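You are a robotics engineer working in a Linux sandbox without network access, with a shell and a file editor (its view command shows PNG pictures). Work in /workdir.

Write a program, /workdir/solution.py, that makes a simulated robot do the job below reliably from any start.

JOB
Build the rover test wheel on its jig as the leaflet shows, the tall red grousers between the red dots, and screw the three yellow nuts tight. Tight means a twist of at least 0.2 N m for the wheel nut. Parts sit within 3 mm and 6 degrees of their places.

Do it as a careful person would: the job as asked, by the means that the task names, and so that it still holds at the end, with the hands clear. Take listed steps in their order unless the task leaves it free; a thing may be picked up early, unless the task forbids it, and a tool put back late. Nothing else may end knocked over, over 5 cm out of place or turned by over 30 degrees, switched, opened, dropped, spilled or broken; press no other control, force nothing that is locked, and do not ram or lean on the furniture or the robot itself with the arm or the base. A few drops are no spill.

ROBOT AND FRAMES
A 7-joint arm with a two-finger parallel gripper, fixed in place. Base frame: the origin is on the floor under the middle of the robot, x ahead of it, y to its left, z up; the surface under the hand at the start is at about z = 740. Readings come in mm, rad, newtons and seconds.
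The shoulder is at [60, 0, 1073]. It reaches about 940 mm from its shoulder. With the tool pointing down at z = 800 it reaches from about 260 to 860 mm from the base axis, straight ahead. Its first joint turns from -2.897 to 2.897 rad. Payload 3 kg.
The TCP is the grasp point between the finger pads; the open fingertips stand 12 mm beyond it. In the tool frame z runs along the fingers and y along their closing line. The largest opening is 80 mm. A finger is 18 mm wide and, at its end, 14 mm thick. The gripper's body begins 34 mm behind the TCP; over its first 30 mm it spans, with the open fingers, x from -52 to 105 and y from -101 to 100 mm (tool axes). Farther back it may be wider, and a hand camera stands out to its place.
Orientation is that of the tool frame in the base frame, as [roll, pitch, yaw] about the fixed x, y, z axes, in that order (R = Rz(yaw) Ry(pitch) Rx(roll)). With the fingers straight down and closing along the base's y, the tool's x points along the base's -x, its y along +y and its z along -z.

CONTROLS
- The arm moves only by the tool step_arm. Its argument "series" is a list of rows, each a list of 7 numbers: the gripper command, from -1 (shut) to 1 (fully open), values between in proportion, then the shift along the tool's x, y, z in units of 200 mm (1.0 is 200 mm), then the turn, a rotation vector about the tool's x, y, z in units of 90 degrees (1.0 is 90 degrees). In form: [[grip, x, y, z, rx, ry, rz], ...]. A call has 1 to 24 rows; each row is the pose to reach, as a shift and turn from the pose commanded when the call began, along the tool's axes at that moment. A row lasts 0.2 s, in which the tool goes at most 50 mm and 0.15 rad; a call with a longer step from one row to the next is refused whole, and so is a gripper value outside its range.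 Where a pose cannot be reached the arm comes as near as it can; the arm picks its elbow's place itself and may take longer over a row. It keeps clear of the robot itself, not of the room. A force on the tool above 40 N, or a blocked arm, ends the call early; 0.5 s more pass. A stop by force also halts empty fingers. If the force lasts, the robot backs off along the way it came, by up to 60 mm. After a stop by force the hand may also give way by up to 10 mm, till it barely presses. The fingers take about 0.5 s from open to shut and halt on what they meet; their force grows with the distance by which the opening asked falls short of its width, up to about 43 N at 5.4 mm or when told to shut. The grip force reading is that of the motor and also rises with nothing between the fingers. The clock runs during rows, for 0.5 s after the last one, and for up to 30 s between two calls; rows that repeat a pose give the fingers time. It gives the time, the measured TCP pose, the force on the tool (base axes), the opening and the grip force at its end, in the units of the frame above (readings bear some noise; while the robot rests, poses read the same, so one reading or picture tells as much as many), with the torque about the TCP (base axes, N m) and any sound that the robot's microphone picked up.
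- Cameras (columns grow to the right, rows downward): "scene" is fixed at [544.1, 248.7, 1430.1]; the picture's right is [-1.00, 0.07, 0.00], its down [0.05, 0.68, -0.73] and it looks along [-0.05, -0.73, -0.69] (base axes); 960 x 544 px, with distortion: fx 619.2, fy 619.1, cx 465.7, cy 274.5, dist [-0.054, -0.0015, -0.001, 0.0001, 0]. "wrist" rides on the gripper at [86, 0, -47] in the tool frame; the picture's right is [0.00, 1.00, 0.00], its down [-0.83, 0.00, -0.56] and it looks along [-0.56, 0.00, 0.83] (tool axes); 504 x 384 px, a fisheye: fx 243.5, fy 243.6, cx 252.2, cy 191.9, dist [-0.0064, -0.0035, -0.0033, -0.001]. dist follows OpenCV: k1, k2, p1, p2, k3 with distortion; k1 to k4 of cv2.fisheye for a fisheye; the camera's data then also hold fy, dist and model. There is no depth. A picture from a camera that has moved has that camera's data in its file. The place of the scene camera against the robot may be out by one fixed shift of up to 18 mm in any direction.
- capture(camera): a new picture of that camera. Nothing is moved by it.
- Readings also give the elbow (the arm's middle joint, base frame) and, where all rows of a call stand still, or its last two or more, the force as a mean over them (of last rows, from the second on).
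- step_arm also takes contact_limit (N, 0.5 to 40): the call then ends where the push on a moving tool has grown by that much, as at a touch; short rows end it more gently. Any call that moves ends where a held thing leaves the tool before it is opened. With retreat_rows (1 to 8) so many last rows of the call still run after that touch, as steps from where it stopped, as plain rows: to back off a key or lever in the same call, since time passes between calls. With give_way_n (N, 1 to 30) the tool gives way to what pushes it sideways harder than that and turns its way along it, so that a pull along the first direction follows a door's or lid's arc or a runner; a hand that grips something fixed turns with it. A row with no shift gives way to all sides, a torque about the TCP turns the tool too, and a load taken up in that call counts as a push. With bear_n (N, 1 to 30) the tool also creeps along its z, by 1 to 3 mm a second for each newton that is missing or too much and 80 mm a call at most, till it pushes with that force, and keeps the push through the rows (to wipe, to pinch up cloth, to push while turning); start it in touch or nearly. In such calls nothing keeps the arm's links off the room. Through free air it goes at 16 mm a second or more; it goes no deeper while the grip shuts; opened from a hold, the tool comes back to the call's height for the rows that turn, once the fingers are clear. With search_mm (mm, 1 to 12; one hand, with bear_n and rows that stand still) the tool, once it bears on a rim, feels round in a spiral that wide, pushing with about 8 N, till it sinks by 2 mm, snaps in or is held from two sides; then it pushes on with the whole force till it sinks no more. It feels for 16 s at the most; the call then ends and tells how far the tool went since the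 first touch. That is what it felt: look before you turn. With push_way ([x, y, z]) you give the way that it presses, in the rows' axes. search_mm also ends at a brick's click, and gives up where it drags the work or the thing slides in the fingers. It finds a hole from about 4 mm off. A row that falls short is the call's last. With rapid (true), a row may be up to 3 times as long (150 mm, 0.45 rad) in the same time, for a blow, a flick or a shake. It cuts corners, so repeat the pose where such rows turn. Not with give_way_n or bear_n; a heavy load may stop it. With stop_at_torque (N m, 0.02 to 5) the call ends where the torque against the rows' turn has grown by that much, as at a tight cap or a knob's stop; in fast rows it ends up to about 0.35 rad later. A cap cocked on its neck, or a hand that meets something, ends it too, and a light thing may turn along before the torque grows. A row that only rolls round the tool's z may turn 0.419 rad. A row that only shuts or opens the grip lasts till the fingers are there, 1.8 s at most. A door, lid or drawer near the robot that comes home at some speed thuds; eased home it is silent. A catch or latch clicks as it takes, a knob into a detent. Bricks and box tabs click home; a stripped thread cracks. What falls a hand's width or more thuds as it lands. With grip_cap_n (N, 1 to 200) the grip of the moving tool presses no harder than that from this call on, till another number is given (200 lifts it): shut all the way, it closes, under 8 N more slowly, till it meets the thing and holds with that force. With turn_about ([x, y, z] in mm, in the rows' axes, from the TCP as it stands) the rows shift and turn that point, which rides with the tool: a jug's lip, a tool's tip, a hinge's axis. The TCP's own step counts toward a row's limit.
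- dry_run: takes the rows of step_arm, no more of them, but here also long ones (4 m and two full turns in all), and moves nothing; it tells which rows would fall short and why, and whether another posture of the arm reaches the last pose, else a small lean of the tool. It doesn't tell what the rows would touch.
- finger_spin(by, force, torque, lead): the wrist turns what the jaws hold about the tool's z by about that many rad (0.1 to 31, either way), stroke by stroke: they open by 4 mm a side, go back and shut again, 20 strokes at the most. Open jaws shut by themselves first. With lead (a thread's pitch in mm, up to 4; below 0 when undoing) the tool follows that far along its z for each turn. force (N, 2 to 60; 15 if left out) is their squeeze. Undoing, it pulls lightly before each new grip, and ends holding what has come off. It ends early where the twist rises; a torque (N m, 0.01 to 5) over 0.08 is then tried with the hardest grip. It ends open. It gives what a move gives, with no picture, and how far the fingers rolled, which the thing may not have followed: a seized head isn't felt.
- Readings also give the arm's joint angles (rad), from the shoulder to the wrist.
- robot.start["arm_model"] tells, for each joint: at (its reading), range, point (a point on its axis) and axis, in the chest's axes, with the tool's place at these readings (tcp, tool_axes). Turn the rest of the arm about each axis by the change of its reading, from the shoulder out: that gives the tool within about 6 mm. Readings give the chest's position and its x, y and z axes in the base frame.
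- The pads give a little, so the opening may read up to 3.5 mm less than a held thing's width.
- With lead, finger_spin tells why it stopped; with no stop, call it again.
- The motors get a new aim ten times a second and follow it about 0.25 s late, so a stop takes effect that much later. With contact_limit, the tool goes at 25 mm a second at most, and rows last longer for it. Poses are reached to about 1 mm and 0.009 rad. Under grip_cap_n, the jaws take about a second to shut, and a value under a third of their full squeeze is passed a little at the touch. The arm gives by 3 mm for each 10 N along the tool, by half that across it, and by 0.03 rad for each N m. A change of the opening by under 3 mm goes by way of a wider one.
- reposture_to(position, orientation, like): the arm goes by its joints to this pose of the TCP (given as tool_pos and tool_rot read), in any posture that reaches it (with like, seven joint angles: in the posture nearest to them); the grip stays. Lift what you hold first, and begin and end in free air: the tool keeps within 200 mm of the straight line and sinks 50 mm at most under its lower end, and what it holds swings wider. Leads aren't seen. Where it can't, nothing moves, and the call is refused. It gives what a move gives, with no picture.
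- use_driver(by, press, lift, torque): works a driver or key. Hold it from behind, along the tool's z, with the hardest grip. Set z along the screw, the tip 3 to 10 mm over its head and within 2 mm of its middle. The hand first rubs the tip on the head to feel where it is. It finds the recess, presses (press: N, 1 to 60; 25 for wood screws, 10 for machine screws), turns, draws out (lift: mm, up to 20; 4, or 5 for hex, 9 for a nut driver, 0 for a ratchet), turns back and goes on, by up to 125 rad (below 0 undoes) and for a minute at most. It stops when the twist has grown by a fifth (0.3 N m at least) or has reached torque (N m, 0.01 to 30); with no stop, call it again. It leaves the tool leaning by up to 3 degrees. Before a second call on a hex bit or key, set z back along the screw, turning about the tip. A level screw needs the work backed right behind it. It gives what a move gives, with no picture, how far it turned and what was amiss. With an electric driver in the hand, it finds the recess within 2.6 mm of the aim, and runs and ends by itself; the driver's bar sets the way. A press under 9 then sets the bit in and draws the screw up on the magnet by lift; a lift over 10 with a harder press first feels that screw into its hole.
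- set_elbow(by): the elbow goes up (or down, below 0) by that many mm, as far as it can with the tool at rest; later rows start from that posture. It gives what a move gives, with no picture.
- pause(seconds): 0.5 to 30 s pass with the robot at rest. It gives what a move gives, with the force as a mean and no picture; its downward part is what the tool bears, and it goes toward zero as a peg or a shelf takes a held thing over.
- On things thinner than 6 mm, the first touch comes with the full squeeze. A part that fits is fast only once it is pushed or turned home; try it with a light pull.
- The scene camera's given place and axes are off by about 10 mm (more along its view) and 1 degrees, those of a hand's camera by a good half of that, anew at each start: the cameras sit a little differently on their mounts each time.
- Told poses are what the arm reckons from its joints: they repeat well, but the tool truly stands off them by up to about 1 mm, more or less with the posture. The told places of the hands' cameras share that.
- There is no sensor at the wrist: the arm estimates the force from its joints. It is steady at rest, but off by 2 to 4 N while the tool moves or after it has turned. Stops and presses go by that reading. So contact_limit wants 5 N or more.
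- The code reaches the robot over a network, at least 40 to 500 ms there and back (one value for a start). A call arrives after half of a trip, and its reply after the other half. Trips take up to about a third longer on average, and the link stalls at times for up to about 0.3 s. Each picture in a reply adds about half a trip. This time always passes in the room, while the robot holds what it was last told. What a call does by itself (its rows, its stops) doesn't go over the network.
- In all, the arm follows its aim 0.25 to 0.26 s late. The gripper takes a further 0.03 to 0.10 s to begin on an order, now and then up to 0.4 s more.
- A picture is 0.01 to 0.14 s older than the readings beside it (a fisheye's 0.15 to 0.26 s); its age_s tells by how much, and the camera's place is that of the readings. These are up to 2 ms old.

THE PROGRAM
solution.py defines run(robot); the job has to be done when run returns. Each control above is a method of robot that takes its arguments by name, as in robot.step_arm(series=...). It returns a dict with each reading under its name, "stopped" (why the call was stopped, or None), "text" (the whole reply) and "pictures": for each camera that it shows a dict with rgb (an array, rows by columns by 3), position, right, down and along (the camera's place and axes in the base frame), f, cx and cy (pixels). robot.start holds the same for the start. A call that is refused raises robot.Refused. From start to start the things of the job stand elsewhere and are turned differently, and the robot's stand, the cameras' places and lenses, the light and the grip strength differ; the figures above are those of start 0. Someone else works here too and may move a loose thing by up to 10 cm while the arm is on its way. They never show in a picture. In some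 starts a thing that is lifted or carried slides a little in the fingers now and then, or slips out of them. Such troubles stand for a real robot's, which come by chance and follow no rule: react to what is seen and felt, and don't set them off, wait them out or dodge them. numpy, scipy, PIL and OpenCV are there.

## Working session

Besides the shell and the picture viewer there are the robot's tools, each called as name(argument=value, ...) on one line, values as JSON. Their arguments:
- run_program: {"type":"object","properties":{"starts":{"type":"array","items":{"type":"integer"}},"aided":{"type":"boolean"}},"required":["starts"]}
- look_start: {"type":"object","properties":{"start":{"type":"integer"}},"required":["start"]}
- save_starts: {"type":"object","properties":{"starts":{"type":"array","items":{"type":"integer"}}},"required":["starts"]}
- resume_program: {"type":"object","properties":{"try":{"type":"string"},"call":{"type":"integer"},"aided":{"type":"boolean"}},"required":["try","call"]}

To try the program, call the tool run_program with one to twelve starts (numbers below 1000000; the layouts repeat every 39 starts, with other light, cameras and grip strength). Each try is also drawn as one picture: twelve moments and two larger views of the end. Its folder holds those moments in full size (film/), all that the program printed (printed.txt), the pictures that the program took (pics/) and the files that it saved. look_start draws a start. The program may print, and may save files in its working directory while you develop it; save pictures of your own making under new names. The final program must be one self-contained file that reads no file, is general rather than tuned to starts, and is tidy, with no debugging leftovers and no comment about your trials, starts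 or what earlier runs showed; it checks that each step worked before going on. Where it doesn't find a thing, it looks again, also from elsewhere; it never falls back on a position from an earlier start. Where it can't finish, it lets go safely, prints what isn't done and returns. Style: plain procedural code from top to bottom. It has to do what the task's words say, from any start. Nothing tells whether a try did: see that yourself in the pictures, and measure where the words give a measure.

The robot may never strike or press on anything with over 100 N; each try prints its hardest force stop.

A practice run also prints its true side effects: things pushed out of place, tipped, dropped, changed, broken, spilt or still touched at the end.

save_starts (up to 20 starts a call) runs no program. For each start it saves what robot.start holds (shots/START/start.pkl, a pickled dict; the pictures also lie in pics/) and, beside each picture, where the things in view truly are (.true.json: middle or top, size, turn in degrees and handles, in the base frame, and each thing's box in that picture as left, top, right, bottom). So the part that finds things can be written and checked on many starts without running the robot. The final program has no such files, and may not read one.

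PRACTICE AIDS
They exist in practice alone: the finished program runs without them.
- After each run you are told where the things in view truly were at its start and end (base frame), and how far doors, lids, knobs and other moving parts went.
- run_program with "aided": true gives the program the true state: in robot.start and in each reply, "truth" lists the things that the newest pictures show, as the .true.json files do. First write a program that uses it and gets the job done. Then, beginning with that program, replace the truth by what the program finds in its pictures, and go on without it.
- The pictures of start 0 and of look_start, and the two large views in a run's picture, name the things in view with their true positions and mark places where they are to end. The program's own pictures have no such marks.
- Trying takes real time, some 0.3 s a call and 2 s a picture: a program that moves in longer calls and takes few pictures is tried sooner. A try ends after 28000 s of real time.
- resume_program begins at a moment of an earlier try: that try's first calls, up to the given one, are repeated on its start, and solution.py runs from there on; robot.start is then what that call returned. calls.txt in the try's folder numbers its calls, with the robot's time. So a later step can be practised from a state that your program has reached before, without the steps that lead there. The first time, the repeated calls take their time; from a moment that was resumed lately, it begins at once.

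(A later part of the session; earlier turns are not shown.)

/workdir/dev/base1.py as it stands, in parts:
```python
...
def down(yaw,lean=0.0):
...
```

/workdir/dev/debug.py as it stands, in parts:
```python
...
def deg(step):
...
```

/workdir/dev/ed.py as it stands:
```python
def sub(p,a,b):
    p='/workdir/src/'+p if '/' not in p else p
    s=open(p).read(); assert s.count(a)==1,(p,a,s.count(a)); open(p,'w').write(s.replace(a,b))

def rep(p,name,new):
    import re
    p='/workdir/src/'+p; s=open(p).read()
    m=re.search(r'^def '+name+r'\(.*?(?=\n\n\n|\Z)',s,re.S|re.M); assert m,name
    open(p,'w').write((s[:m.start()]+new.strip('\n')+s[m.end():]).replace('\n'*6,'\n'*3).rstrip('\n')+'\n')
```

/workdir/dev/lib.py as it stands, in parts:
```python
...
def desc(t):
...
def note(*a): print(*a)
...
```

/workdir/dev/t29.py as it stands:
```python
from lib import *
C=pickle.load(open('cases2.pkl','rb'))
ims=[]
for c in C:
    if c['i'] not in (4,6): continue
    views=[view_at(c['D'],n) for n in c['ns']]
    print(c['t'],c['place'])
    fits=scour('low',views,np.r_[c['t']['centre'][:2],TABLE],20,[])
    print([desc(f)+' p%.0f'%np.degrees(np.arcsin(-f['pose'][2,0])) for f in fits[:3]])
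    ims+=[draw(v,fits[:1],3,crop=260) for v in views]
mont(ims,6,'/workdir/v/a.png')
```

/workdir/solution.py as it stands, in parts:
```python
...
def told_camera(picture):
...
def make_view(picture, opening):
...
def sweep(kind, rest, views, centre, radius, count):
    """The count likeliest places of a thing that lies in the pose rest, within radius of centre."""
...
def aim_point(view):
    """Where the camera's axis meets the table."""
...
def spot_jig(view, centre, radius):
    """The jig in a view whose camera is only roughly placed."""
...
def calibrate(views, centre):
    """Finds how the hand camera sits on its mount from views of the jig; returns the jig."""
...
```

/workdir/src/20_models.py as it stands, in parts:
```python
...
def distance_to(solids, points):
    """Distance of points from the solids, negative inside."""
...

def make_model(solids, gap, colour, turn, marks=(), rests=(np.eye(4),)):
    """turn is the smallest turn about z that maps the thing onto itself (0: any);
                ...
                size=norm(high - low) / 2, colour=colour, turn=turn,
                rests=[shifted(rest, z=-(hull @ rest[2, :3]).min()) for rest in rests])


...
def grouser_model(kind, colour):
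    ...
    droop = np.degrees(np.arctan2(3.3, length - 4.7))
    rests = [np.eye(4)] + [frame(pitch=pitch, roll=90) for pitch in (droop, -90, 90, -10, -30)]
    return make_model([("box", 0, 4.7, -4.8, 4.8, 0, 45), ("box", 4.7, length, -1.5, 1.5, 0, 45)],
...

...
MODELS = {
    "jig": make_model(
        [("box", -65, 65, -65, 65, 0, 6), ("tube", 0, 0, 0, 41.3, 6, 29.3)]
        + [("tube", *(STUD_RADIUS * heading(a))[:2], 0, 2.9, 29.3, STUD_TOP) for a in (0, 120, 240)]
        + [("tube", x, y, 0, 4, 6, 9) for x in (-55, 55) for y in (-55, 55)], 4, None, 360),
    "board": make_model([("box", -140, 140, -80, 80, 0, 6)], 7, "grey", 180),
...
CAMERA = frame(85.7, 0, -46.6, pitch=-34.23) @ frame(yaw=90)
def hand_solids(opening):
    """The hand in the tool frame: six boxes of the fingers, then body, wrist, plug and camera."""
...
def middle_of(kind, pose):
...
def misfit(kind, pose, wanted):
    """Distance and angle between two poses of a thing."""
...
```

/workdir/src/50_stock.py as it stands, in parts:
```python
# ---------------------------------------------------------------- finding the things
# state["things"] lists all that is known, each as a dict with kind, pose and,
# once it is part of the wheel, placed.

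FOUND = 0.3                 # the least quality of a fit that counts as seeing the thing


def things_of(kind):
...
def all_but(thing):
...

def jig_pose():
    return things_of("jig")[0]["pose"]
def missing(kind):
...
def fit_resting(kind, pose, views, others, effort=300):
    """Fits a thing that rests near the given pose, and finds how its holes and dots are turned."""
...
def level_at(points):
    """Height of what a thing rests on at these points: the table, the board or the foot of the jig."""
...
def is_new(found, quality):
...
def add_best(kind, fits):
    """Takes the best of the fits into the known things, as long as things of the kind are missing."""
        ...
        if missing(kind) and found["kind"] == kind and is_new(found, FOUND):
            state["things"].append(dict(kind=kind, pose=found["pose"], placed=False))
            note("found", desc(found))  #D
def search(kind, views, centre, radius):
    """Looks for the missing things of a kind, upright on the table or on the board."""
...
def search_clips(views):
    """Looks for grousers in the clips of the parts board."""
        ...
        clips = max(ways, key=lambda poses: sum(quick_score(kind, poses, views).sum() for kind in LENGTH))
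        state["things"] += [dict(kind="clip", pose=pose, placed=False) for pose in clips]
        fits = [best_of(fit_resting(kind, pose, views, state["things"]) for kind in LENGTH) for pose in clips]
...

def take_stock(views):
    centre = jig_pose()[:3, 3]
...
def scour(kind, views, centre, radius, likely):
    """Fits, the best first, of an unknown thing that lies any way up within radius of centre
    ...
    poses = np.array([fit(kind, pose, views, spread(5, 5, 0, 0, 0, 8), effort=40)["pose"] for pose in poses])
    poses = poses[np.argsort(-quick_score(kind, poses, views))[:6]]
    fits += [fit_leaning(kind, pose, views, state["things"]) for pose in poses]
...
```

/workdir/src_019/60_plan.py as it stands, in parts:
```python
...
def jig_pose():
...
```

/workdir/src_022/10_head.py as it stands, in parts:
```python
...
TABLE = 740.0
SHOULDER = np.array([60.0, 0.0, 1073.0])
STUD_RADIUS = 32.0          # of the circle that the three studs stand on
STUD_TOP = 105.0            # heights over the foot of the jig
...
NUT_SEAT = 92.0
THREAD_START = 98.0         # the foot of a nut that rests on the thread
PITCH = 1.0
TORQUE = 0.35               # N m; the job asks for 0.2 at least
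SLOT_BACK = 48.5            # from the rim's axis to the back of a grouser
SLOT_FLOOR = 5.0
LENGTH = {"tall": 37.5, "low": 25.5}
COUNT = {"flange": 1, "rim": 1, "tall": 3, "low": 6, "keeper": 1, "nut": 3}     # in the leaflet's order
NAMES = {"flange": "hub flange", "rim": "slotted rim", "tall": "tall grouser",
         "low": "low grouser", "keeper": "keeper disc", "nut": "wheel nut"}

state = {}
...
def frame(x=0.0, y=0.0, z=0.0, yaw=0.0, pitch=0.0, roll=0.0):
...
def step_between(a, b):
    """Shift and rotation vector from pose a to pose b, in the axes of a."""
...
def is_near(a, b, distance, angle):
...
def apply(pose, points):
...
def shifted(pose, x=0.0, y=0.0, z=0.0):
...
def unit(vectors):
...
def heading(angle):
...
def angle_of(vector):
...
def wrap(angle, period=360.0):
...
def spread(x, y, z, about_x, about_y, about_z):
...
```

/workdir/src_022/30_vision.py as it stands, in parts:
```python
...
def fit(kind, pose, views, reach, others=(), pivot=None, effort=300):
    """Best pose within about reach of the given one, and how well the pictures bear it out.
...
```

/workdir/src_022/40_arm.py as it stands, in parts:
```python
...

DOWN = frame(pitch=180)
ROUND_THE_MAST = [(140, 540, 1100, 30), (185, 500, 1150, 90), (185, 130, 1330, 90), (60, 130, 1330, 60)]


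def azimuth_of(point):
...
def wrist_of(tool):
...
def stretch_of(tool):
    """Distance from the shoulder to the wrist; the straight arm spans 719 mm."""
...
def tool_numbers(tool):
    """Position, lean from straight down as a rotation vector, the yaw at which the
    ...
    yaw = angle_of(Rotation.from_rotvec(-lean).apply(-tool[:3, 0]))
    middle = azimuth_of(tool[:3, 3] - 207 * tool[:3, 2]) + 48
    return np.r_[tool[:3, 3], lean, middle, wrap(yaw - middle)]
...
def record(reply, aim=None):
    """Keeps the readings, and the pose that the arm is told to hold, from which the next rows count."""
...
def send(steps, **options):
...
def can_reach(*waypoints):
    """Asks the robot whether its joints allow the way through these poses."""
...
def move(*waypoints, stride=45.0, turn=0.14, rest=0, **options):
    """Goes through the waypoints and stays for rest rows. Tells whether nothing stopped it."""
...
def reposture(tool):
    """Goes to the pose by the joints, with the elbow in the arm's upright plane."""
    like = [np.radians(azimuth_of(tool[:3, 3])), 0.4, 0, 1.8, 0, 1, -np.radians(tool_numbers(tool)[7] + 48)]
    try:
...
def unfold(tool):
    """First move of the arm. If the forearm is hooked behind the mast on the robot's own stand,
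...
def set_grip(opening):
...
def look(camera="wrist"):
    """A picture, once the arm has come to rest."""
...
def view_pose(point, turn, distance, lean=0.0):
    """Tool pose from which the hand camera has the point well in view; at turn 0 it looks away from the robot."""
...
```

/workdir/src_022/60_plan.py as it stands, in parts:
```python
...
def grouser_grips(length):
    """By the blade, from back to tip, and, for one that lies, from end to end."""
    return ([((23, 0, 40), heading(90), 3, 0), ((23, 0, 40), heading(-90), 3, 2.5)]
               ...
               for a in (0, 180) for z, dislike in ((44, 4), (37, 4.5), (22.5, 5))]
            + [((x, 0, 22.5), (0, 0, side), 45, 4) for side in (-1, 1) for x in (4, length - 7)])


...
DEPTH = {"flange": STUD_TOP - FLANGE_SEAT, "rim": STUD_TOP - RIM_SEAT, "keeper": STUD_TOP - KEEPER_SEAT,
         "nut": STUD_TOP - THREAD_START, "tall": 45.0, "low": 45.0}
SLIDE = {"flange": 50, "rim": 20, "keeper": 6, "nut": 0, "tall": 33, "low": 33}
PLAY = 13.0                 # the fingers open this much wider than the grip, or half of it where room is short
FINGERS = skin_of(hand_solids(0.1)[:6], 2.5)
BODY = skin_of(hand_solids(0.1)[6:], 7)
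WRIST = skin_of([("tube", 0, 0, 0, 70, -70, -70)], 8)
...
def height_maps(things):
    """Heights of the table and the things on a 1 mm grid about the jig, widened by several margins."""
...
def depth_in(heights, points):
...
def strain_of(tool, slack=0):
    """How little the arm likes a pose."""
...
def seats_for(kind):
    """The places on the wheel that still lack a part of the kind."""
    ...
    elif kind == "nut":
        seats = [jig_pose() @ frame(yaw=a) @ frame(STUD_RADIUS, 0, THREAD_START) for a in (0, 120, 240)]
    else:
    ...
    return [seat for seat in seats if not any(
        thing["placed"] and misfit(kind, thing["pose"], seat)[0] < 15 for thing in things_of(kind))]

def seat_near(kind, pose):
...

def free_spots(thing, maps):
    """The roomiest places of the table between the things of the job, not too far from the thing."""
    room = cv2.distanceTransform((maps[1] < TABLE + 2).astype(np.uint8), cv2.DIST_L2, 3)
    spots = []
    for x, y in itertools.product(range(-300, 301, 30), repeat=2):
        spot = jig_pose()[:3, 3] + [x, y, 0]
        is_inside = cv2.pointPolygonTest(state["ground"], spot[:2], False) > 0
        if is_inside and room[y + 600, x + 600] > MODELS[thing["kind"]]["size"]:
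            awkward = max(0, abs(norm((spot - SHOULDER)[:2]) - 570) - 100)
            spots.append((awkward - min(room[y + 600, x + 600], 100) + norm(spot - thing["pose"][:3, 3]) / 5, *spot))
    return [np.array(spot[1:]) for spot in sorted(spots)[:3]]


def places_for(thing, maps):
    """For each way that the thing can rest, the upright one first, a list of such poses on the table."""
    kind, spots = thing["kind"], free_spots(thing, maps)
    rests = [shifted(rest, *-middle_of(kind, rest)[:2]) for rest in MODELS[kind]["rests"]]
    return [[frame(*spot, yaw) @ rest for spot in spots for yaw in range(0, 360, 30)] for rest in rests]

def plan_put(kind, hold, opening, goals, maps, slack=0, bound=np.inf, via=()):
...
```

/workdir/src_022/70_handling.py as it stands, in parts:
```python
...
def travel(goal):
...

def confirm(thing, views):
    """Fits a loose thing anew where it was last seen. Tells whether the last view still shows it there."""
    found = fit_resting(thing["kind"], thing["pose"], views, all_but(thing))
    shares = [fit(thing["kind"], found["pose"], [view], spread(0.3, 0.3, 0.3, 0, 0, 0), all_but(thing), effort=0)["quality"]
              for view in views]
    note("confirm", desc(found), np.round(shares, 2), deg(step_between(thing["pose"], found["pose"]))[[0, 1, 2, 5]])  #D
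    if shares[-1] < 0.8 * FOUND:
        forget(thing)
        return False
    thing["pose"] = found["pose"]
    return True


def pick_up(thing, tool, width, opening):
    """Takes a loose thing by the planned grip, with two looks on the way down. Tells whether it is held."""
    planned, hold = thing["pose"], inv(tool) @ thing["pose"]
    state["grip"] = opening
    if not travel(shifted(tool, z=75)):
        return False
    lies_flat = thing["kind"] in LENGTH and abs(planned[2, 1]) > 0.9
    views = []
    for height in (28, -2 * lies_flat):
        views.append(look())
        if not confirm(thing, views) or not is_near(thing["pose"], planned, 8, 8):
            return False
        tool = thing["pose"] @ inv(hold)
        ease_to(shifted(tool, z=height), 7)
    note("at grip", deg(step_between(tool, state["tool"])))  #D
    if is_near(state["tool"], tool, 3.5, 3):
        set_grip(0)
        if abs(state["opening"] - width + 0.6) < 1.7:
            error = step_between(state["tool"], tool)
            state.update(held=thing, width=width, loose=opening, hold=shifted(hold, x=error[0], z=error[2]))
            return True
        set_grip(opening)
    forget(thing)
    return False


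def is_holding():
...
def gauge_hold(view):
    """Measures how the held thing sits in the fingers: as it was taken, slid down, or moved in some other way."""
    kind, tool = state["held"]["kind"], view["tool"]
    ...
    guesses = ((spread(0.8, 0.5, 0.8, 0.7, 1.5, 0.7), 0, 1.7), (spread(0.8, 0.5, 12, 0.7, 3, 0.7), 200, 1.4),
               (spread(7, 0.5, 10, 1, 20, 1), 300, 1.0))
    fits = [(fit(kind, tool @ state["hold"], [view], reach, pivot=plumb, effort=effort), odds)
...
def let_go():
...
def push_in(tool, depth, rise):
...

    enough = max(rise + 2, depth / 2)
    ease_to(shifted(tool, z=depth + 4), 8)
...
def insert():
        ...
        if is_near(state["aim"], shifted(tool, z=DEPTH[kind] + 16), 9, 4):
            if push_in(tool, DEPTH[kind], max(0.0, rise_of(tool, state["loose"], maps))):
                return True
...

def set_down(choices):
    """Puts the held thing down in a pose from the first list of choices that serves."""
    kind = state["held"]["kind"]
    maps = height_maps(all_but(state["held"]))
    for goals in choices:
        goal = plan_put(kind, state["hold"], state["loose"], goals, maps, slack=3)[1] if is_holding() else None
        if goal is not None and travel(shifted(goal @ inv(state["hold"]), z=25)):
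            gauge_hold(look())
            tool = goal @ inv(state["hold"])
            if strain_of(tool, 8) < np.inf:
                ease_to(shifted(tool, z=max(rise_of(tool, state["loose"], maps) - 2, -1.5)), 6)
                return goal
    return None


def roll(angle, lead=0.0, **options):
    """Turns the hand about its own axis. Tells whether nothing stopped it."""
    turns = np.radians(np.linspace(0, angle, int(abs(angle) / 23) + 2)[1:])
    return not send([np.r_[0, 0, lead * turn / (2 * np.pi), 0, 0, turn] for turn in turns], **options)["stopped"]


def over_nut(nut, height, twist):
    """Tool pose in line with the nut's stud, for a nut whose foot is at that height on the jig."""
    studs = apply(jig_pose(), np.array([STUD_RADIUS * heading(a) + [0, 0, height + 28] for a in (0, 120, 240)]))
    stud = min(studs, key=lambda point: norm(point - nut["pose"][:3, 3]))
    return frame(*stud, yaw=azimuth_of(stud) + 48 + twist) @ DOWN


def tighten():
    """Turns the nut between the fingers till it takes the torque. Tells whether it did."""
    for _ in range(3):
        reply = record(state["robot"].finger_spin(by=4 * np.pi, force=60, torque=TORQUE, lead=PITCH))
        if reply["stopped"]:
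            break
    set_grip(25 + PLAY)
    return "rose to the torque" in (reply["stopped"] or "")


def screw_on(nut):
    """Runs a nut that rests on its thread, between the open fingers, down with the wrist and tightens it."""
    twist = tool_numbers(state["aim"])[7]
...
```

View /workdir/v/a.png

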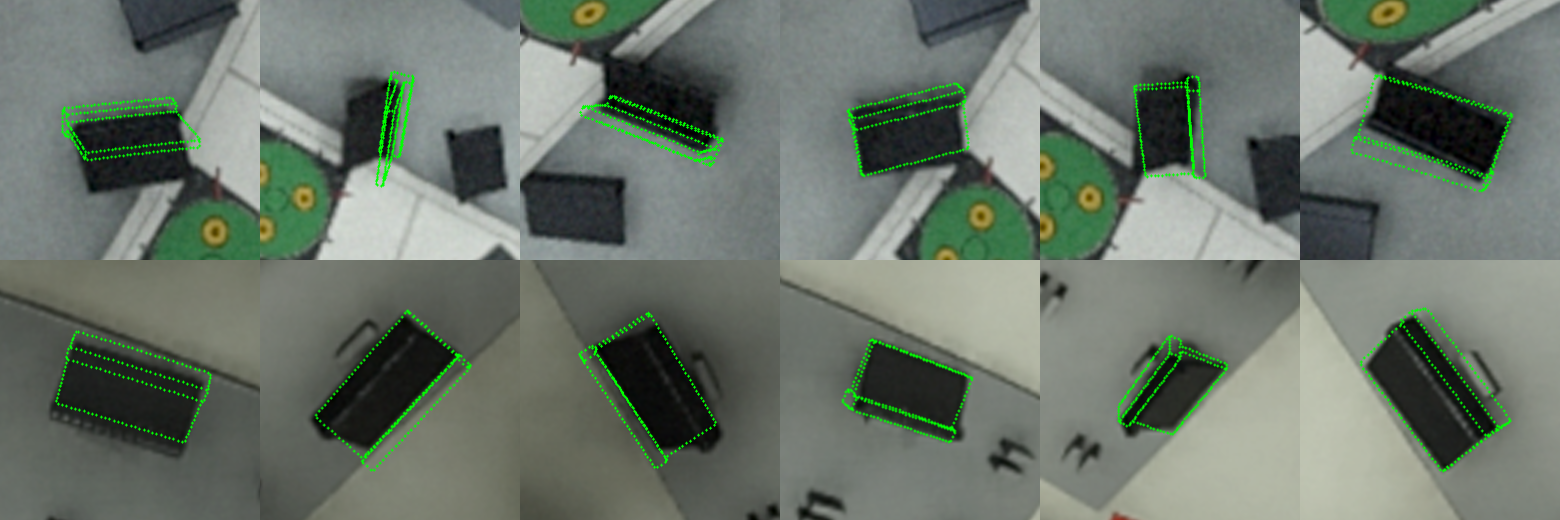

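```bash
cd /workdir && python3 - <<'EOF'
exec(open('dev/ed.py').read())
sub('20_models.py','for pitch in (droop, -90, 90, -10, -30)]','for pitch in (droop, -90, -12, -32, -52, 90)]')
EOF
cd dev; python3 t29.py
```

```text
{'name': 'low grouser', 'centre': [757.0, 560.0, 752.0], 'size': [26.0, 10.0, 45.0], 'yaw': -14.0, 'tilt': 90, 'foot_top_z': [740.0, 764.0]} [707.2 431.8 740.4]
['low [746.21 559.88 753.74] yaw -23.4 tilt 88.4 q 0.28 p-80', 'low [753.46 560.59 750.81] yaw -3.0 tilt 90.0 q 0.28 p-32', 'low [753.65 561.7  747.33] yaw -6.4 tilt 90.0 q 0.28 p-12']
{'name': 'low grouser', 'centre': [757.0, 560.0, 752.0], 'size': [26.0, 10.0, 45.0], 'yaw': -14.0, 'tilt': 90, 'foot_top_z': [740.0, 764.0]} [676.21 471.61 740.29]
['low [751.18 560.9  750.28] yaw -12.9 tilt 90.0 q 0.37 p-32', 'low [753.45 561.14 747.48] yaw -6.5 tilt 90.0 q 0.35 p-12', 'low [752.62 560.3  753.38] yaw -5.4 tilt 90.0 q 0.34 p-12']
{'name': 'low grouser', 'centre': [702.0, 418.0, 755.0], 'size': [26.0, 10.0, 45.0], 'yaw': 133.0, 'tilt': 90, 'foot_top_z': [743.0, 767.0]} [704.24 428.38 739.59]
['low [702.07 419.51 750.57] yaw -46.5 tilt 90.4 q 0.37 p14', 'low [702.06 419.53 749.31] yaw -46.8 tilt 90.0 q 0.36 p9', 'low [702.66 417.97 754.79] yaw -47.3 tilt 86.6 q 0.34 p-14']
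{'name': 'low grouser', 'centre': [702.0, 418.0, 755.0], 'size': [26.0, 10.0, 45.0], 'yaw': 133.0, 'tilt': 90, 'foot_top_z': [743.0, 767.0]} [622.08 334.79 740.08]
['low [703.65 417.29 749.23] yaw 134.1 tilt 90.0 q 0.32 p9', 'low [701.92 417.79 758.67] yaw -46.9 tilt 90.0 q 0.27 p-52', 'low [700.81 418.83 758.93] yaw -51.1 tilt 90.9 q 0.24 p-48']
```

View /workdir/v/a.png

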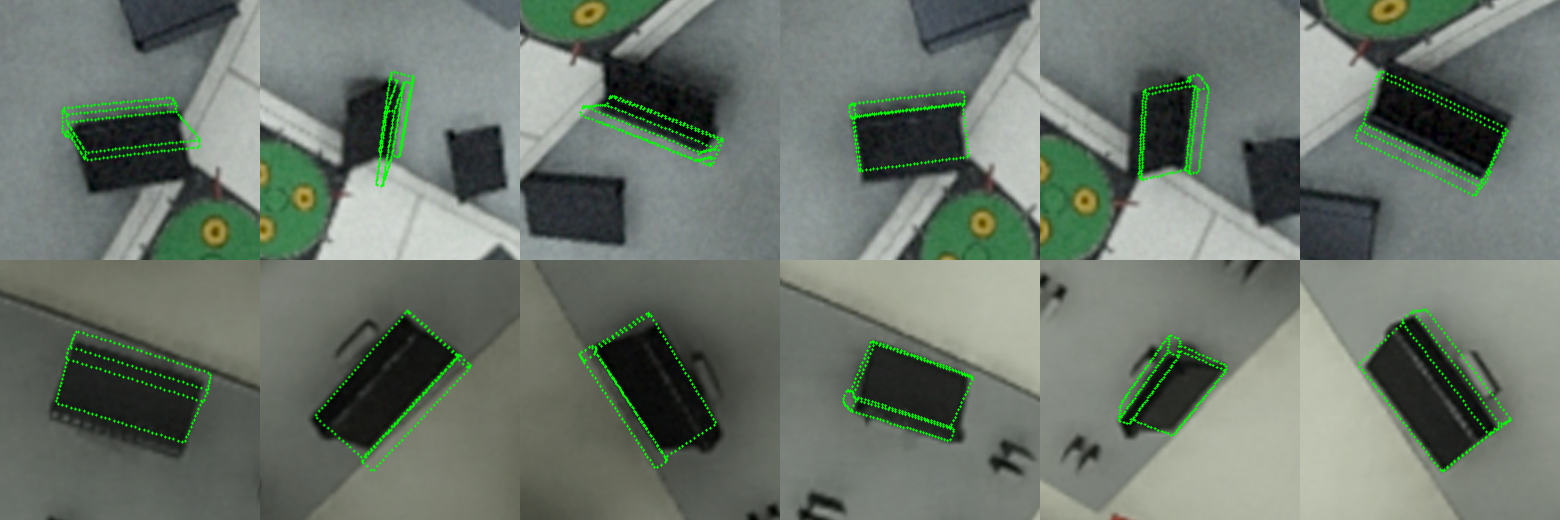

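```bash
cd /workdir && python3 - <<'EOF'
exec(open('dev/ed.py').read())
sub('20_models.py','for pitch in (droop, -90, -12, -32, -52, 90)]','for pitch in (droop, -90, -12, -35, -60, 35, 60, 90)]')
sub('50_stock.py','poses, views))[:6]]','poses, views))[:8]]')
EOF
cd dev; python3 t29.py
```

```text
{'name': 'low grouser', 'centre': [757.0, 560.0, 752.0], 'size': [26.0, 10.0, 45.0], 'yaw': -14.0, 'tilt': 90, 'foot_top_z': [740.0, 764.0]} [707.2 431.8 740.4]
['low [746.21 559.88 753.74] yaw -23.4 tilt 88.4 q 0.28 p-80', 'low [753.65 561.7  747.33] yaw -6.4 tilt 90.0 q 0.28 p-12', 'low [753.38 560.52 751.24] yaw -2.8 tilt 90.0 q 0.27 p-35']
{'name': 'low grouser', 'centre': [757.0, 560.0, 752.0], 'size': [26.0, 10.0, 45.0], 'yaw': -14.0, 'tilt': 90, 'foot_top_z': [740.0, 764.0]} [676.21 471.61 740.29]
['low [753.45 561.14 747.48] yaw -6.5 tilt 90.0 q 0.35 p-12', 'low [752.62 560.3  753.38] yaw -5.4 tilt 90.0 q 0.34 p-12', 'low [753.85 561.6  743.5 ] yaw -7.0 tilt 90.0 q 0.34 p9']
{'name': 'low grouser', 'centre': [702.0, 418.0, 755.0], 'size': [26.0, 10.0, 45.0], 'yaw': 133.0, 'tilt': 90, 'foot_top_z': [743.0, 767.0]} [704.24 428.38 739.59]
['low [703.02 417.62 754.02] yaw 132.9 tilt 90.0 q 0.44 p35', 'low [702.07 419.51 750.57] yaw -46.5 tilt 90.4 q 0.37 p14', 'low [702.06 419.53 749.31] yaw -46.8 tilt 90.0 q 0.36 p9']
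{'name': 'low grouser', 'centre': [702.0, 418.0, 755.0], 'size': [26.0, 10.0, 45.0], 'yaw': 133.0, 'tilt': 90, 'foot_top_z': [743.0, 767.0]} [622.08 334.79 740.08]
['low [702.33 417.75 753.95] yaw 132.9 tilt 90.0 q 0.41 p35', 'low [702.31 417.68 754.07] yaw 133.2 tilt 90.3 q 0.41 p35', 'low [698.94 420.78 758.1 ] yaw 131.4 tilt 89.4 q 0.31 p64']
```

View /workdir/v/a.png

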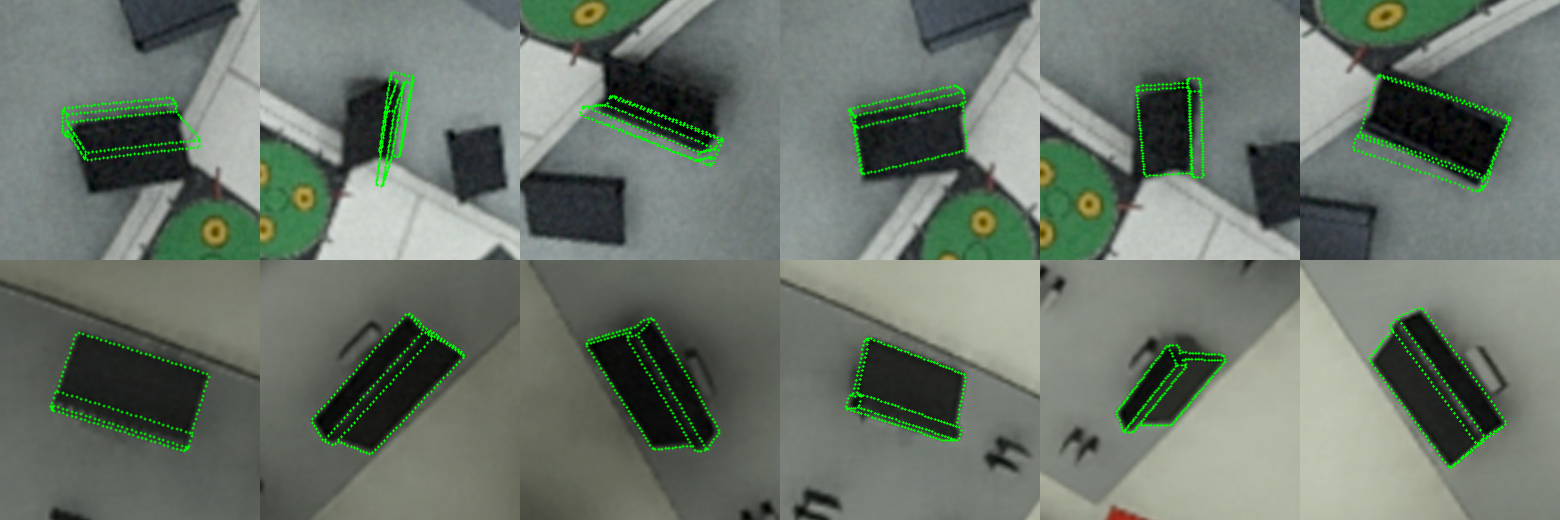

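```bash
cd /workdir && cat > /tmp/e.py <<'EOF'
exec(open('dev/ed.py').read())
sub('10_head.py','''THREAD_START = 98.0         # the foot of a nut that rests on the thread
PITCH = 1.0
TORQUE = 0.35               # N m; the job asks for 0.2 at least
''','''THREAD = 6.0                # a nut that rests on the thread stands this high over its seat
PITCH = 1.0
TORQUE = 0.35               # N m, to which the nuts are turned where the grip allows
TIGHT = 0.22                # N m, which they have to take; the job asks for 0.2
''')
sub('60_plan.py','''"""By the blade, from back to tip, and, for one that lies, from end to end."""''','''"""By the blade, from back to tip, and, for one that lies, from end to end or across the back."""''')
sub('60_plan.py','''for side in (-1, 1) for x in (4, length - 7)])''','''for side in (-1, 1) for x in (4, length - 7)]
            + [((0, 0, 40), (0, side, 0), 9.6, 9) for side in (-1, 1)])''')
sub('60_plan.py','"nut": STUD_TOP - THREAD_START,','"nut": STUD_TOP - NUT_SEAT,')
sub('60_plan.py','"keeper": 6, "nut": 0,','"keeper": 6, "nut": THREAD,')
sub('60_plan.py','frame(STUD_RADIUS, 0, THREAD_START)','frame(STUD_RADIUS, 0, NUT_SEAT)')
rep('60_plan.py','rise_of','''
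def finger_points(tool, opening):
    return apply(tool, FINGERS + np.sign(FINGERS) * [0, opening / 2, 0])


def rise_of(tool, opening, maps, margins=(1, 4)):
    """How much higher the hand has to be to clear everything."""
    return max(depth_in(maps[margins[0]], finger_points(tool, opening)) + 0.5,
               depth_in(maps[margins[1]], apply(tool, BODY)) + 3, depth_in(maps[12], WRIST + wrist_of(tool)))
''')
rep('60_plan.py','free_spots','''
def free_spots(thing, maps):
    """Three roomy places of the table between the things of the job, not too far from the thing."""
    room, headroom = (cv2.distanceTransform((maps[1] < TABLE + height).astype(np.uint8), cv2.DIST_L2, 3)
                      for height in (2, 30))
    ranked, spots = [], []
    for x, y in itertools.product(range(-300, 301, 20), repeat=2):
        spot, cell = jig_pose()[:3, 3] + [x, y, 0], (y + 600, x + 600)
        if cv2.pointPolygonTest(state["ground"], spot[:2], False) > 0 and room[cell] > MODELS[thing["kind"]]["size"]:
            awkward = max(0, abs(norm((spot - SHOULDER)[:2]) - 560) - 90)
            awkward += 100 * sum(norm((spot - place)[:2]) < 50 for place in state["cramped"])
            ranked.append((awkward - min(room[cell], 60) - min(headroom[cell], 130)
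                           + norm(spot - thing["pose"][:3, 3]) / 10, *spot))
    for _, *spot in sorted(ranked):
        if all(norm(spot - other) > 35 for other in spots):
            spots.append(np.array(spot))
    return spots[:3]
''')
rep('60_plan.py','places_for','''
def places_for(thing, rests, maps):
    """For each of these ways for the thing to rest, a list of such poses on the table."""
    spots = free_spots(thing, maps)
    rests = [shifted(rest, *-middle_of(thing["kind"], rest)[:2]) for rest in rests]
    return [[frame(*spot, yaw) @ rest for spot in spots for yaw in range(0, 360, 30)] for rest in rests]
''')
open('src/60_plan.py','a').write('''

def plan_snatch(thing, maps):
    """Tool pose, the pose to come from, and the opening to take hold of a thing anyhow,
    if need be from under the wheel; or None."""
    middle = middle_of(thing["kind"], thing["pose"])
    skin = apply(thing["pose"], MODELS[thing["kind"]]["skin"])
    around = np.vstack([apply(other["pose"], MODELS[other["kind"]]["skin"][::7]) for other in state["things"]])
    around = around[norm(around - middle, axis=1) < 250]
    grips = []
    for yaw, lean, short, rise in itertools.product(range(0, 360, 15), (-30, -15, 0, 15, 30, 45), (-18, -9, 0, 9, 18), (0, 4, 9)):
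        tool = frame(*middle, yaw) @ frame(short) @ DOWN @ frame(pitch=lean)
        opening = min(2 * abs(apply(inv(tool), skin)[:, 1]).max() + PLAY, 80)
        tips = finger_points(tool, opening)[::5]
        tool = shifted(tool, z=rise + max(0, (level_at(tips) + 1.5 - tips[:, 2]).max()))
        x, _, z = apply(inv(tool), skin).T
        bite = ((abs(x) < 8) & (z < 10)).mean()
        if bite > 0.03:
            grips.append((strain_of(tool) + opening / 10 - 30 * min(bite, 0.3), tool, opening))
    for cost, tool, opening in sorted(grips, key=lambda grip: grip[0]):
        way = [shifted(tool, *-back * unit(tool[:3, 2] * [1, 1, 0.3])) for back in range(0, 81, 10)]
        if (cost < np.inf and rise_of(way[-1], opening, maps, (4, 4)) < 0
                and all(distance_to(hand_solids(opening), apply(inv(pose), around)).min() > 1 for pose in way)
                and can_reach(way[-1], tool)):
            note("plan", desc(thing), "cost %.1f" % cost, np.array([99, opening, np.degrees(np.arcsin(tool[2, 0])), tool_numbers(tool)[7], stretch_of(tool)]).round())  #D
            return tool, way[-1], opening
    return None
''')
rep('40_arm.py','ease_to','''
def ease_to(tool, limit, stride=5.0):
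    """A slow move that makes up for the arm's lag and ends at a touch. Tells whether it got there."""
    state["aim"][:3, 3] = state["tool"][:3, 3]
    return move(tool, stride=stride, rest=1, contact_limit=limit)
''')
rep('70_handling.py','confirm','''
def confirm(thing, views):
    """Fits a loose thing anew where it was last seen. Tells whether the last view still shows it there."""
    kind, others = thing["kind"], all_but(thing)
    stayed = fit(kind, thing["pose"], views, spread(1, 1, 0.3, 0.1, 0.1, 1.5), others, effort=0)
    moved = fit_resting(kind, thing["pose"], views, others)
    found = moved if moved["quality"] > 1.2 * stayed["quality"] or MODELS[kind]["marks"] else stayed
    last = fit(kind, found["pose"], views[-1:], spread(0.3, 0.3, 0.3, 0, 0, 0), others, effort=0)
    note("confirm", desc(found), np.round([stayed["quality"], moved["quality"], last["quality"]], 2), deg(step_between(thing["pose"], found["pose"]))[[0, 1, 2, 5]], deg(step_between(stayed["pose"], moved["pose"]))[[0, 1, 2, 5]])  #D
    if last["quality"] < 0.8 * FOUND:
        forget(thing)
        return False
    thing["pose"] = found["pose"]
    return True
''')
rep('70_handling.py','pick_up','''
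def pick_up(thing, tool, width, opening):
    """Takes a loose thing by the planned grip, with two looks on the way down. Tells whether it is held."""
    planned, hold = thing["pose"], inv(tool) @ thing["pose"]
    state.update(grip=opening, misses=state["misses"] + 1)
    if not travel(shifted(tool, z=75)):
        return False
    lies_flat = thing["kind"] in LENGTH and abs(planned[2, 1]) > 0.9
    views = []
    for height, stride in ((28, 5), (-2, 2) if lies_flat else (0, 4)):
        views.append(look())
        if not confirm(thing, views) or not is_near(thing["pose"], planned, 8, 8):
            return False
        tool = thing["pose"] @ inv(hold)
        ease_to(shifted(tool, z=height), 7, stride)
    note("at grip", deg(step_between(tool, state["tool"])))  #D
    if is_near(state["tool"], tool, 3.5, 3):
        set_grip(0)
        if abs(state["opening"] - width + 0.6) < 1.7:
            x, _, z = step_between(state["tool"], tool)[:3]
            state.update(held=thing, width=width, loose=opening, hold=shifted(hold, x, 0, z), misses=0)
            return True
        set_grip(opening)
    forget(thing)
    return False
''')
sub('70_handling.py','''as it was taken, slid down, or moved in some other way."""''','''as it was taken, slid down, askew or tilted."""''')
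sub('70_handling.py','''               (spread(7, 0.5, 10, 1, 20, 1), 300, 1.0))''','''               (spread(3, 0.5, 3, 1, 2, 20), 200, 1.1), (spread(7, 0.5, 10, 1, 20, 1), 300, 1.0))''')
sub('70_handling.py','''            if push_in(tool, DEPTH[kind], max(0.0, rise_of(tool, state["loose"], maps))):''','''            if push_in(tool, DEPTH[kind], max(THREAD * (kind == "nut"), rise_of(tool, state["loose"], maps))):''')
sub('70_handling.py','enough = max(rise + 2, depth / 2)','enough = max(rise + 3, depth / 2)')
rep('70_handling.py','set_down','''
def set_down(choices):
    """Puts the held thing down in a pose from the first list of choices that serves, else right where it is."""
    thing = state["held"]
    maps = height_maps(all_but(thing))
    for goals in choices:
        goal = plan_put(thing["kind"], state["hold"], state["loose"], goals, maps, slack=3)[1] if is_holding() else None
        if goal is not None and travel(shifted(goal @ inv(state["hold"]), z=25)):
            gauge_hold(look())
            tool = goal @ inv(state["hold"])
            if strain_of(tool, 8) < np.inf:
                ease_to(shifted(tool, z=max(rise_of(tool, state["loose"], maps) - 2, -1.5)), 6, 2)
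                let_go()
                thing["pose"] = goal
                return
    if is_holding():
        ease_to(shifted(state["aim"], z=TABLE - state["aim"][2, 3]), 6, 2)
    let_go()


def lift_hand():
    move(shifted(state["aim"], z=50), stride=15)


def snatch(thing):
    """Takes hold of a thing anyhow and leaves it on the open table, to be looked at afresh.
    Tells whether there was a way to try."""
    maps = height_maps(all_but(thing))
    grip, state["misses"] = plan_snatch(thing, maps), 0
    if not grip:
        return False
    tool, outside, state["grip"] = grip
    note("DRAG")  #D
    if travel(outside):
        ease_to(tool, 7, 3)
        state.update(held=thing, width=3, loose=state["grip"], hold=inv(state["tool"]) @ thing["pose"])
        set_grip(0)
        ease_to(outside, 25)
        set_down(places_for(thing, [grounded(MODELS[thing["kind"]]["hull"], thing["pose"])], maps))
        forget(thing)
        lift_hand()
    return True
''')
sub('20_models.py','rests=[shifted(rest, z=-(hull @ rest[2, :3]).min()) for rest in rests])','rests=[grounded(hull, rest) for rest in rests])')
sub('20_models.py','def make_model(','''def grounded(points, pose):
    """The pose, raised or lowered till the lowest of the points is at height 0."""
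    return shifted(pose, z=-apply(pose, points)[:, 2].min())


def make_model(''')
EOF
python3 /tmp/e.py; grep -n "leaflet" src/20_models.py
```

```text
110:def leaflet_marks():
135:    "leaflet": make_model([("box", 0, 3, -210, 210, 0, 300)], 14, None, 360, leaflet_marks(),
```

```bash
cd /workdir && cat > /tmp/e.py <<'EOF'
exec(open('dev/ed.py').read())
sub('20_models.py','rests=[grounded(hull, rest) for rest in rests])','rests=[shifted(rest, z=-(hull @ rest[2, :3]).min()) for rest in rests])')
rep('20_models.py','grounded','')
rep('60_plan.py','places_for','''
def places_for(thing, rests, maps):
    """For each of these ways for the thing to rest, a list of such poses on the table."""
    kind, spots = thing["kind"], free_spots(thing, maps)
    rests = [shifted(rest, *-middle_of(kind, rest)[:2], -apply(rest, MODELS[kind]["hull"])[:, 2].min()) for rest in rests]
    return [[frame(*spot, yaw) @ rest for spot in spots for yaw in range(0, 360, 30)] for rest in rests]
''')
sub('70_handling.py','[grounded(MODELS[thing["kind"]]["hull"], thing["pose"])]','[thing["pose"]]')
for n in ('roll','over_nut','tighten','screw_on'): rep('70_handling.py',n,'')
EOF
python3 /tmp/e.py
cat > src/75_nuts.py <<'EOF'
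# ---------------------------------------------------------------- screwing

def roll(angle, lead=0.0):
    """Turns the hand about its own axis. Tells whether nothing stopped it."""
    turns = np.radians(np.linspace(0, angle, int(abs(angle) / 23) + 2)[1:])
    return not send([np.r_[0, 0, lead * turn / (2 * np.pi), 0, 0, turn] for turn in turns])["stopped"]


def over_nut(seat, height, twist):
    """Tool pose in line with a stud, to grip a nut that stands at that height over its seat."""
    return frame(*seat[:3, 3], yaw=azimuth_of(seat[:3, 3]) + WRIST_MIDDLE + twist) @ frame(z=height + 28) @ DOWN


def takes_torque(torque, turns):
    """Turns the nut between the fingers, with the hardest grip. Tells whether its twist rose to the torque."""
    reply = record(state["robot"].finger_spin(by=2 * np.pi * turns, force=60, torque=torque, lead=PITCH))
    return "rose to the torque" in (reply["stopped"] or "")


def screw_down(seat, height):
    """Runs a nut down from that height with the wrist, in a grip too light to strain the thread,
    and then tightens it. Tells whether it took the torque."""
    state["grip"] = 38.0
    if not travel(over_nut(seat, height + 20, 135)) or not ease_to(over_nut(seat, height, 135), 12):
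        return False
    for _ in range(round(height / PITCH * 360 / 270)):
        set_grip(22)
        is_running = state["opening"] > 23 and roll(270, PITCH)
        set_grip(34)
        if not is_running or not roll(-270):
            return False
    is_tight = takes_torque(TORQUE, 1.3) or takes_torque(TIGHT, 0.5)
    set_grip(38)
    return is_tight
EOF
cat > src/80_run.py <<'EOF'
# ---------------------------------------------------------------- the job

def look_at(point, *stands):
    """Views of a point; each stand is the turn, distance and lean of one view."""
    views = []
    for stand in stands:
        pose = view_pose(point, *stand)
        state["grip"] = 80.0
        if state["things"]:
            travel(shifted(pose, z=max(0, rise_of(pose, 80, height_maps(state["things"]), (12, 12)) + 10)))
        else:
            move(pose, rest=1)
        views.append(look())
    return views


def look_round(point, distance):
    """Three views of a point, from where the wheel doesn't hide it."""
    toward = angle_of(jig_pose()[:3, 3] - point) - azimuth_of(point)
    turns = sorted((toward - 85, toward, toward + 85), key=lambda turn: wrap(turn - WRIST_MIDDLE))
    if tool_numbers(state["aim"])[7] > wrap(turns[1] - WRIST_MIDDLE):
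        turns.reverse()
    return look_at(point, *[(turn, distance) for turn in turns])


def find_jig():
    """Finds the jig, first where the scene camera suggests it and then round that camera's aim,
    and calibrates the hand camera on it. Returns the views, or none if there is no jig."""
    scene = make_view(state["robot"].start["pictures"]["scene"], 80)
    guesses = [spot_jig(scene, aim_point(scene), 500)["pose"][:3, 3]]
    guesses += [SHOULDER + 570 * heading(azimuth_of(aim_point(scene)) + angle) for angle in (0, 30, -30)]
    for guess, radius in zip(guesses, (120, 200, 200, 200)):
        unfold(view_pose(np.r_[guess[:2], TABLE], 0, 340))
        views = [look()]
        sight = spot_jig(views[0], guess, radius)
        note("sight", desc(sight))  #D
        if sight["quality"] > FOUND:
            centre = np.r_[sight["pose"][:2, 3], TABLE + 30]
            views += look_at(centre, (-85, 220), (0, 200, 20), (90, 220), (175, 250))
            jig = calibrate(views, centre)
            note(desc(jig))  #D
            if jig["quality"] > SURE:
                state["things"] = [dict(kind="jig", pose=jig["pose"], seat=None)]
                return views
            state["mount"] = np.zeros(6)
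    return []


def find_parts(views):
    """Finds the things round the jig, and the ground that they stand on, where parts may be put down."""
    centre = jig_pose()[:3, 3]
    search("leaflet", views, centre, 400)
    views = views + look_at(sweep("board", np.eye(4), views, centre, 400, 1)[0][:3, 3], (90, 240), (20, 260))
    for kind in ("leaflet", "rim", "keeper", "flange", "board"):
        search(kind, views, centre, 400)
    search_clips(views)
    search("nut", views, centre, 400)
    for kind in COUNT:
        hunt(kind, all_places())
    feet = np.vstack([apply(thing["pose"], MODELS[thing["kind"]]["hull"]) for thing in state["things"]])
    state["ground"] = cv2.convexHull(feet[feet[:, 2] < TABLE + 10, :2].astype(np.float32))


def all_places():
    """Middles of patches that cover the table round the jig, and the top of the wheel."""
    jig = jig_pose()[:3, 3]
    ring = ((200, 120), (200, 240), (200, 180), (200, 60), (200, 300), (110, 0))
    return [jig + radius * heading(azimuth_of(jig) + angle) for radius, angle in ring] + [jig + [0, 0, 103]]


def hunt(kind, places):
    """Looks about these places for the missing things of a kind, and takes a closer look at what may be one."""
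    likely = seats_for(kind) + [clip["pose"] for clip in things_of("clip") if kind in LENGTH]
    size = MODELS[kind]["size"]
    for place in places:
        if not missing(kind):
            return
        leads = scour(kind, look_round(place, 240), place, 150 if place[2] < TABLE + 60 else 70, likely)
        note("leads", [desc(lead) for lead in leads[:3]])  #D
        spots, fits = [], []
        for lead in leads:
            spot = middle_of(kind, lead["pose"])
            if missing(kind) and len(spots) < 3 and is_new(lead, FAINT) and all(norm(spot - s) > size for s in spots):
                spots.append(spot)
                fits += scour(kind, look_round(spot, 110 + 1.5 * size), spot, 20, likely)[:1]
                note("close", desc(fits[-1]), "pitch %.0f" % np.degrees(np.arcsin(-fits[-1]["pose"][2, 0])))  #D
                add_best(kind, [found for found in fits if found["quality"] > SURE])
        add_best(kind, fits)


def height_over(seat, thing, views):
    """Fits a part on the wheel, and tells how far it stands over its seat."""
    kind, half = thing["kind"], DEPTH[thing["kind"]] / 2
    home = fit(kind, seat, views, spread(0.7, 0.7, 0.7, 0.3, 0.3, 1.5), all_but(thing), effort=0)
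    high = fit(kind, shifted(seat, z=half), views, spread(0.7, 0.7, half, 2, 2, 2), all_but(thing))
    found = high if high["quality"] > 1.1 * home["quality"] else home
    height = (middle_of(kind, found["pose"]) - middle_of(kind, seat))[2]
    note("seated?", kind, "home %.2f" % home["quality"], deg(home["step"])[:3], "high %.2f" % high["quality"], deg(step_between(seat, high["pose"])), "-> %.1f mm" % height)  #D
    thing["pose"] = found["pose"]
    return height if found["quality"] > FOUND else np.inf


def check_seat(thing, views):
    """Looks, if need be from more sides, whether a part has reached its seat, or a nut its thread."""
    kind, thing["seat"] = thing["kind"], None
    seat, limit = seat_near(kind, thing["pose"]), 2 + THREAD * (kind == "nut")
    height = height_over(seat, thing, views)
    if height > limit:
        height = height_over(seat, thing, look_round(seat[:3, 3], 190))
    if height < limit:
        thing.update(seat=seat, height=max(height, 0.0), pose=seat if kind in LENGTH else thing["pose"])


def fasten(nut):
    """Screws a nut that is on its stud down and tight, and looks whether it is down."""
    for _ in range(3):
        took_torque = screw_down(nut["seat"], nut["height"])
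        lift_hand()
        check_seat(nut, [look()])
        nut["tight"] = took_torque and not is_loose(nut) and nut["height"] < 2
        if nut["tight"] or is_loose(nut):
            return


def advance(thing):
    """One go at putting a loose part on the wheel, or, where no grip serves for that, at standing
    or laying it on a better place. Tells whether there was a way to try."""
    kind, origin = thing["kind"], thing["pose"]
    if misfit(kind, origin, seat_near(kind, origin))[0] < THREAD + 2:
        check_seat(thing, look_round(origin[:3, 3], 170))
        if not is_loose(thing):
            return True
    maps = height_maps(all_but(thing))
    choices = [seats_for(kind)] + places_for(thing, MODELS[kind]["rests"][:4], maps)
    for rank, goals in enumerate(choices):
        grip = plan_pick(thing, goals, maps)
        if grip:
            break
    else:
        return False
    if rank > 0:
        state["cramped"].append(middle_of(kind, origin))
    if not pick_up(thing, *grip):
        lift_hand()
    elif rank == 0 and insert():
        let_go()
        lift_hand()
        check_seat(thing, [look()])
    else:
        set_down(choices[max(rank, 1):] + [[origin]])
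        lift_hand()
    return True


def build(kind):
    """Puts all parts of a kind on the wheel, fallen ones first. Tells whether they all sit."""
    for _ in range(COUNT[kind] + 25):
        if state["lost"] is not None:
            place, state["lost"] = np.r_[state["lost"][:2], TABLE], None
            hunt(kind, [place] + all_places()[-1:] * int(norm(place - jig_pose()[:3, 3]) < 110))
        if not any(map(is_loose, things_of(kind))):
            hunt(kind, all_places())
        loose = sorted(filter(is_loose, things_of(kind)),
                       key=lambda thing: norm((thing["pose"] - jig_pose())[:3, 3]) + 500 * abs(thing["pose"][2, 2]))
        note("=====", [desc(thing) for thing in loose[:1]])  #D
        straighten_arm()
        ways = (advance, snatch) if state["misses"] < 3 else (snatch, advance)
        if not any(way(thing) for way in ways for thing in loose):
            break
        for thing in loose:
            if kind == "nut" and not is_loose(thing):
                fasten(thing)
    return count_done(kind) == COUNT[kind]


def count_done(kind):
    return sum(not is_loose(thing) and thing.get("tight", True) for thing in things_of(kind))


def run(robot):
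    mounted = told_camera(robot.start["pictures"]["wrist"]) @ inv(CAMERA)
    state.update(robot=robot, grip=80.0, mount=np.zeros(6), camera_shift=mounted[:3, 3] - robot.start["tool_pos"],
                 things=[], held=None, lost=None, cramped=[], misses=0)
    record(robot.start)
    views = find_jig()
    if not views:
        print("Not done: the jig was not found, so nothing is built.")
        return
    find_parts(views)
    for kind in COUNT:
        if not build(kind):
            break
    for nut in things_of("nut"):
        if not is_loose(nut):
            fasten(nut)
    look_at(jig_pose()[:3, 3] + [0, 0, 70], (WRIST_MIDDLE, 240))
    for kind in COUNT:
        if count_done(kind) < COUNT[kind]:
            print(f"Not done: {COUNT[kind] - count_done(kind)} of {COUNT[kind]} {NAMES[kind]}")
    if all(count_done(kind) == COUNT[kind] for kind in COUNT):
        print("The wheel is built and its three nuts are tight.")
EOF
python3 - <<'EOF'
exec(open('dev/ed.py').read())
sub('10_head.py','''NAMES = {"flange": "hub flange", "rim": "slotted rim", "tall": "tall grouser",
         "low": "low grouser", "keeper": "keeper disc", "nut": "wheel nut"}''','''NAMES = {"flange": "hub flange", "rim": "slotted rim", "tall": "tall grousers",
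         "low": "low grousers", "keeper": "keeper disc", "nut": "tight wheel nuts"}''')
sub('40_arm.py','''DOWN = frame(pitch=180)
''','''DOWN = frame(pitch=180)
WRIST_MIDDLE = 48           # the hand's yaw against the arm with the last joint in the middle of its range
''')
sub('40_arm.py','207 * tool[:3, 2]) + 48','207 * tool[:3, 2]) + WRIST_MIDDLE')
sub('40_arm.py','tool_numbers(tool)[7] + 48','tool_numbers(tool)[7] + WRIST_MIDDLE')
sub('50_stock.py','''with kind, pose and,
# once it is part of the wheel, placed.

FOUND = 0.3                 # the least quality of a fit that counts as seeing the thing
''','''with kind, pose and seat;
# seat is None till the thing is part of the wheel.

FAINT, FOUND, SURE = 0.24, 0.3, 0.45        # qualities of a fit: worth a look, good enough, beyond doubt
''')
sub('50_stock.py','def jig_pose():','''def is_loose(thing):
    return thing["seat"] is None


def jig_pose():''')
sub('50_stock.py','pose=found["pose"], placed=False','pose=found["pose"], seat=None')
sub('50_stock.py','pose=pose, placed=False','pose=pose, seat=None')
rep('50_stock.py','take_stock','')
sub('70_handling.py','0.8 * FOUND','FAINT')
sub('60_plan.py','thing["placed"] and misfit(kind, thing["pose"], seat)','not is_loose(thing) and misfit(kind, thing["seat"], seat)')
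EOF
grep -n "placed\|THREAD_START" src/*.py; python3 dev/build.py; python3 -m pyflakes solution.py
```

```text
src/35_calibration.py:12:    """The jig in a view whose camera is only roughly placed."""
1589 lines
python3.13: No module named pyflakes
```

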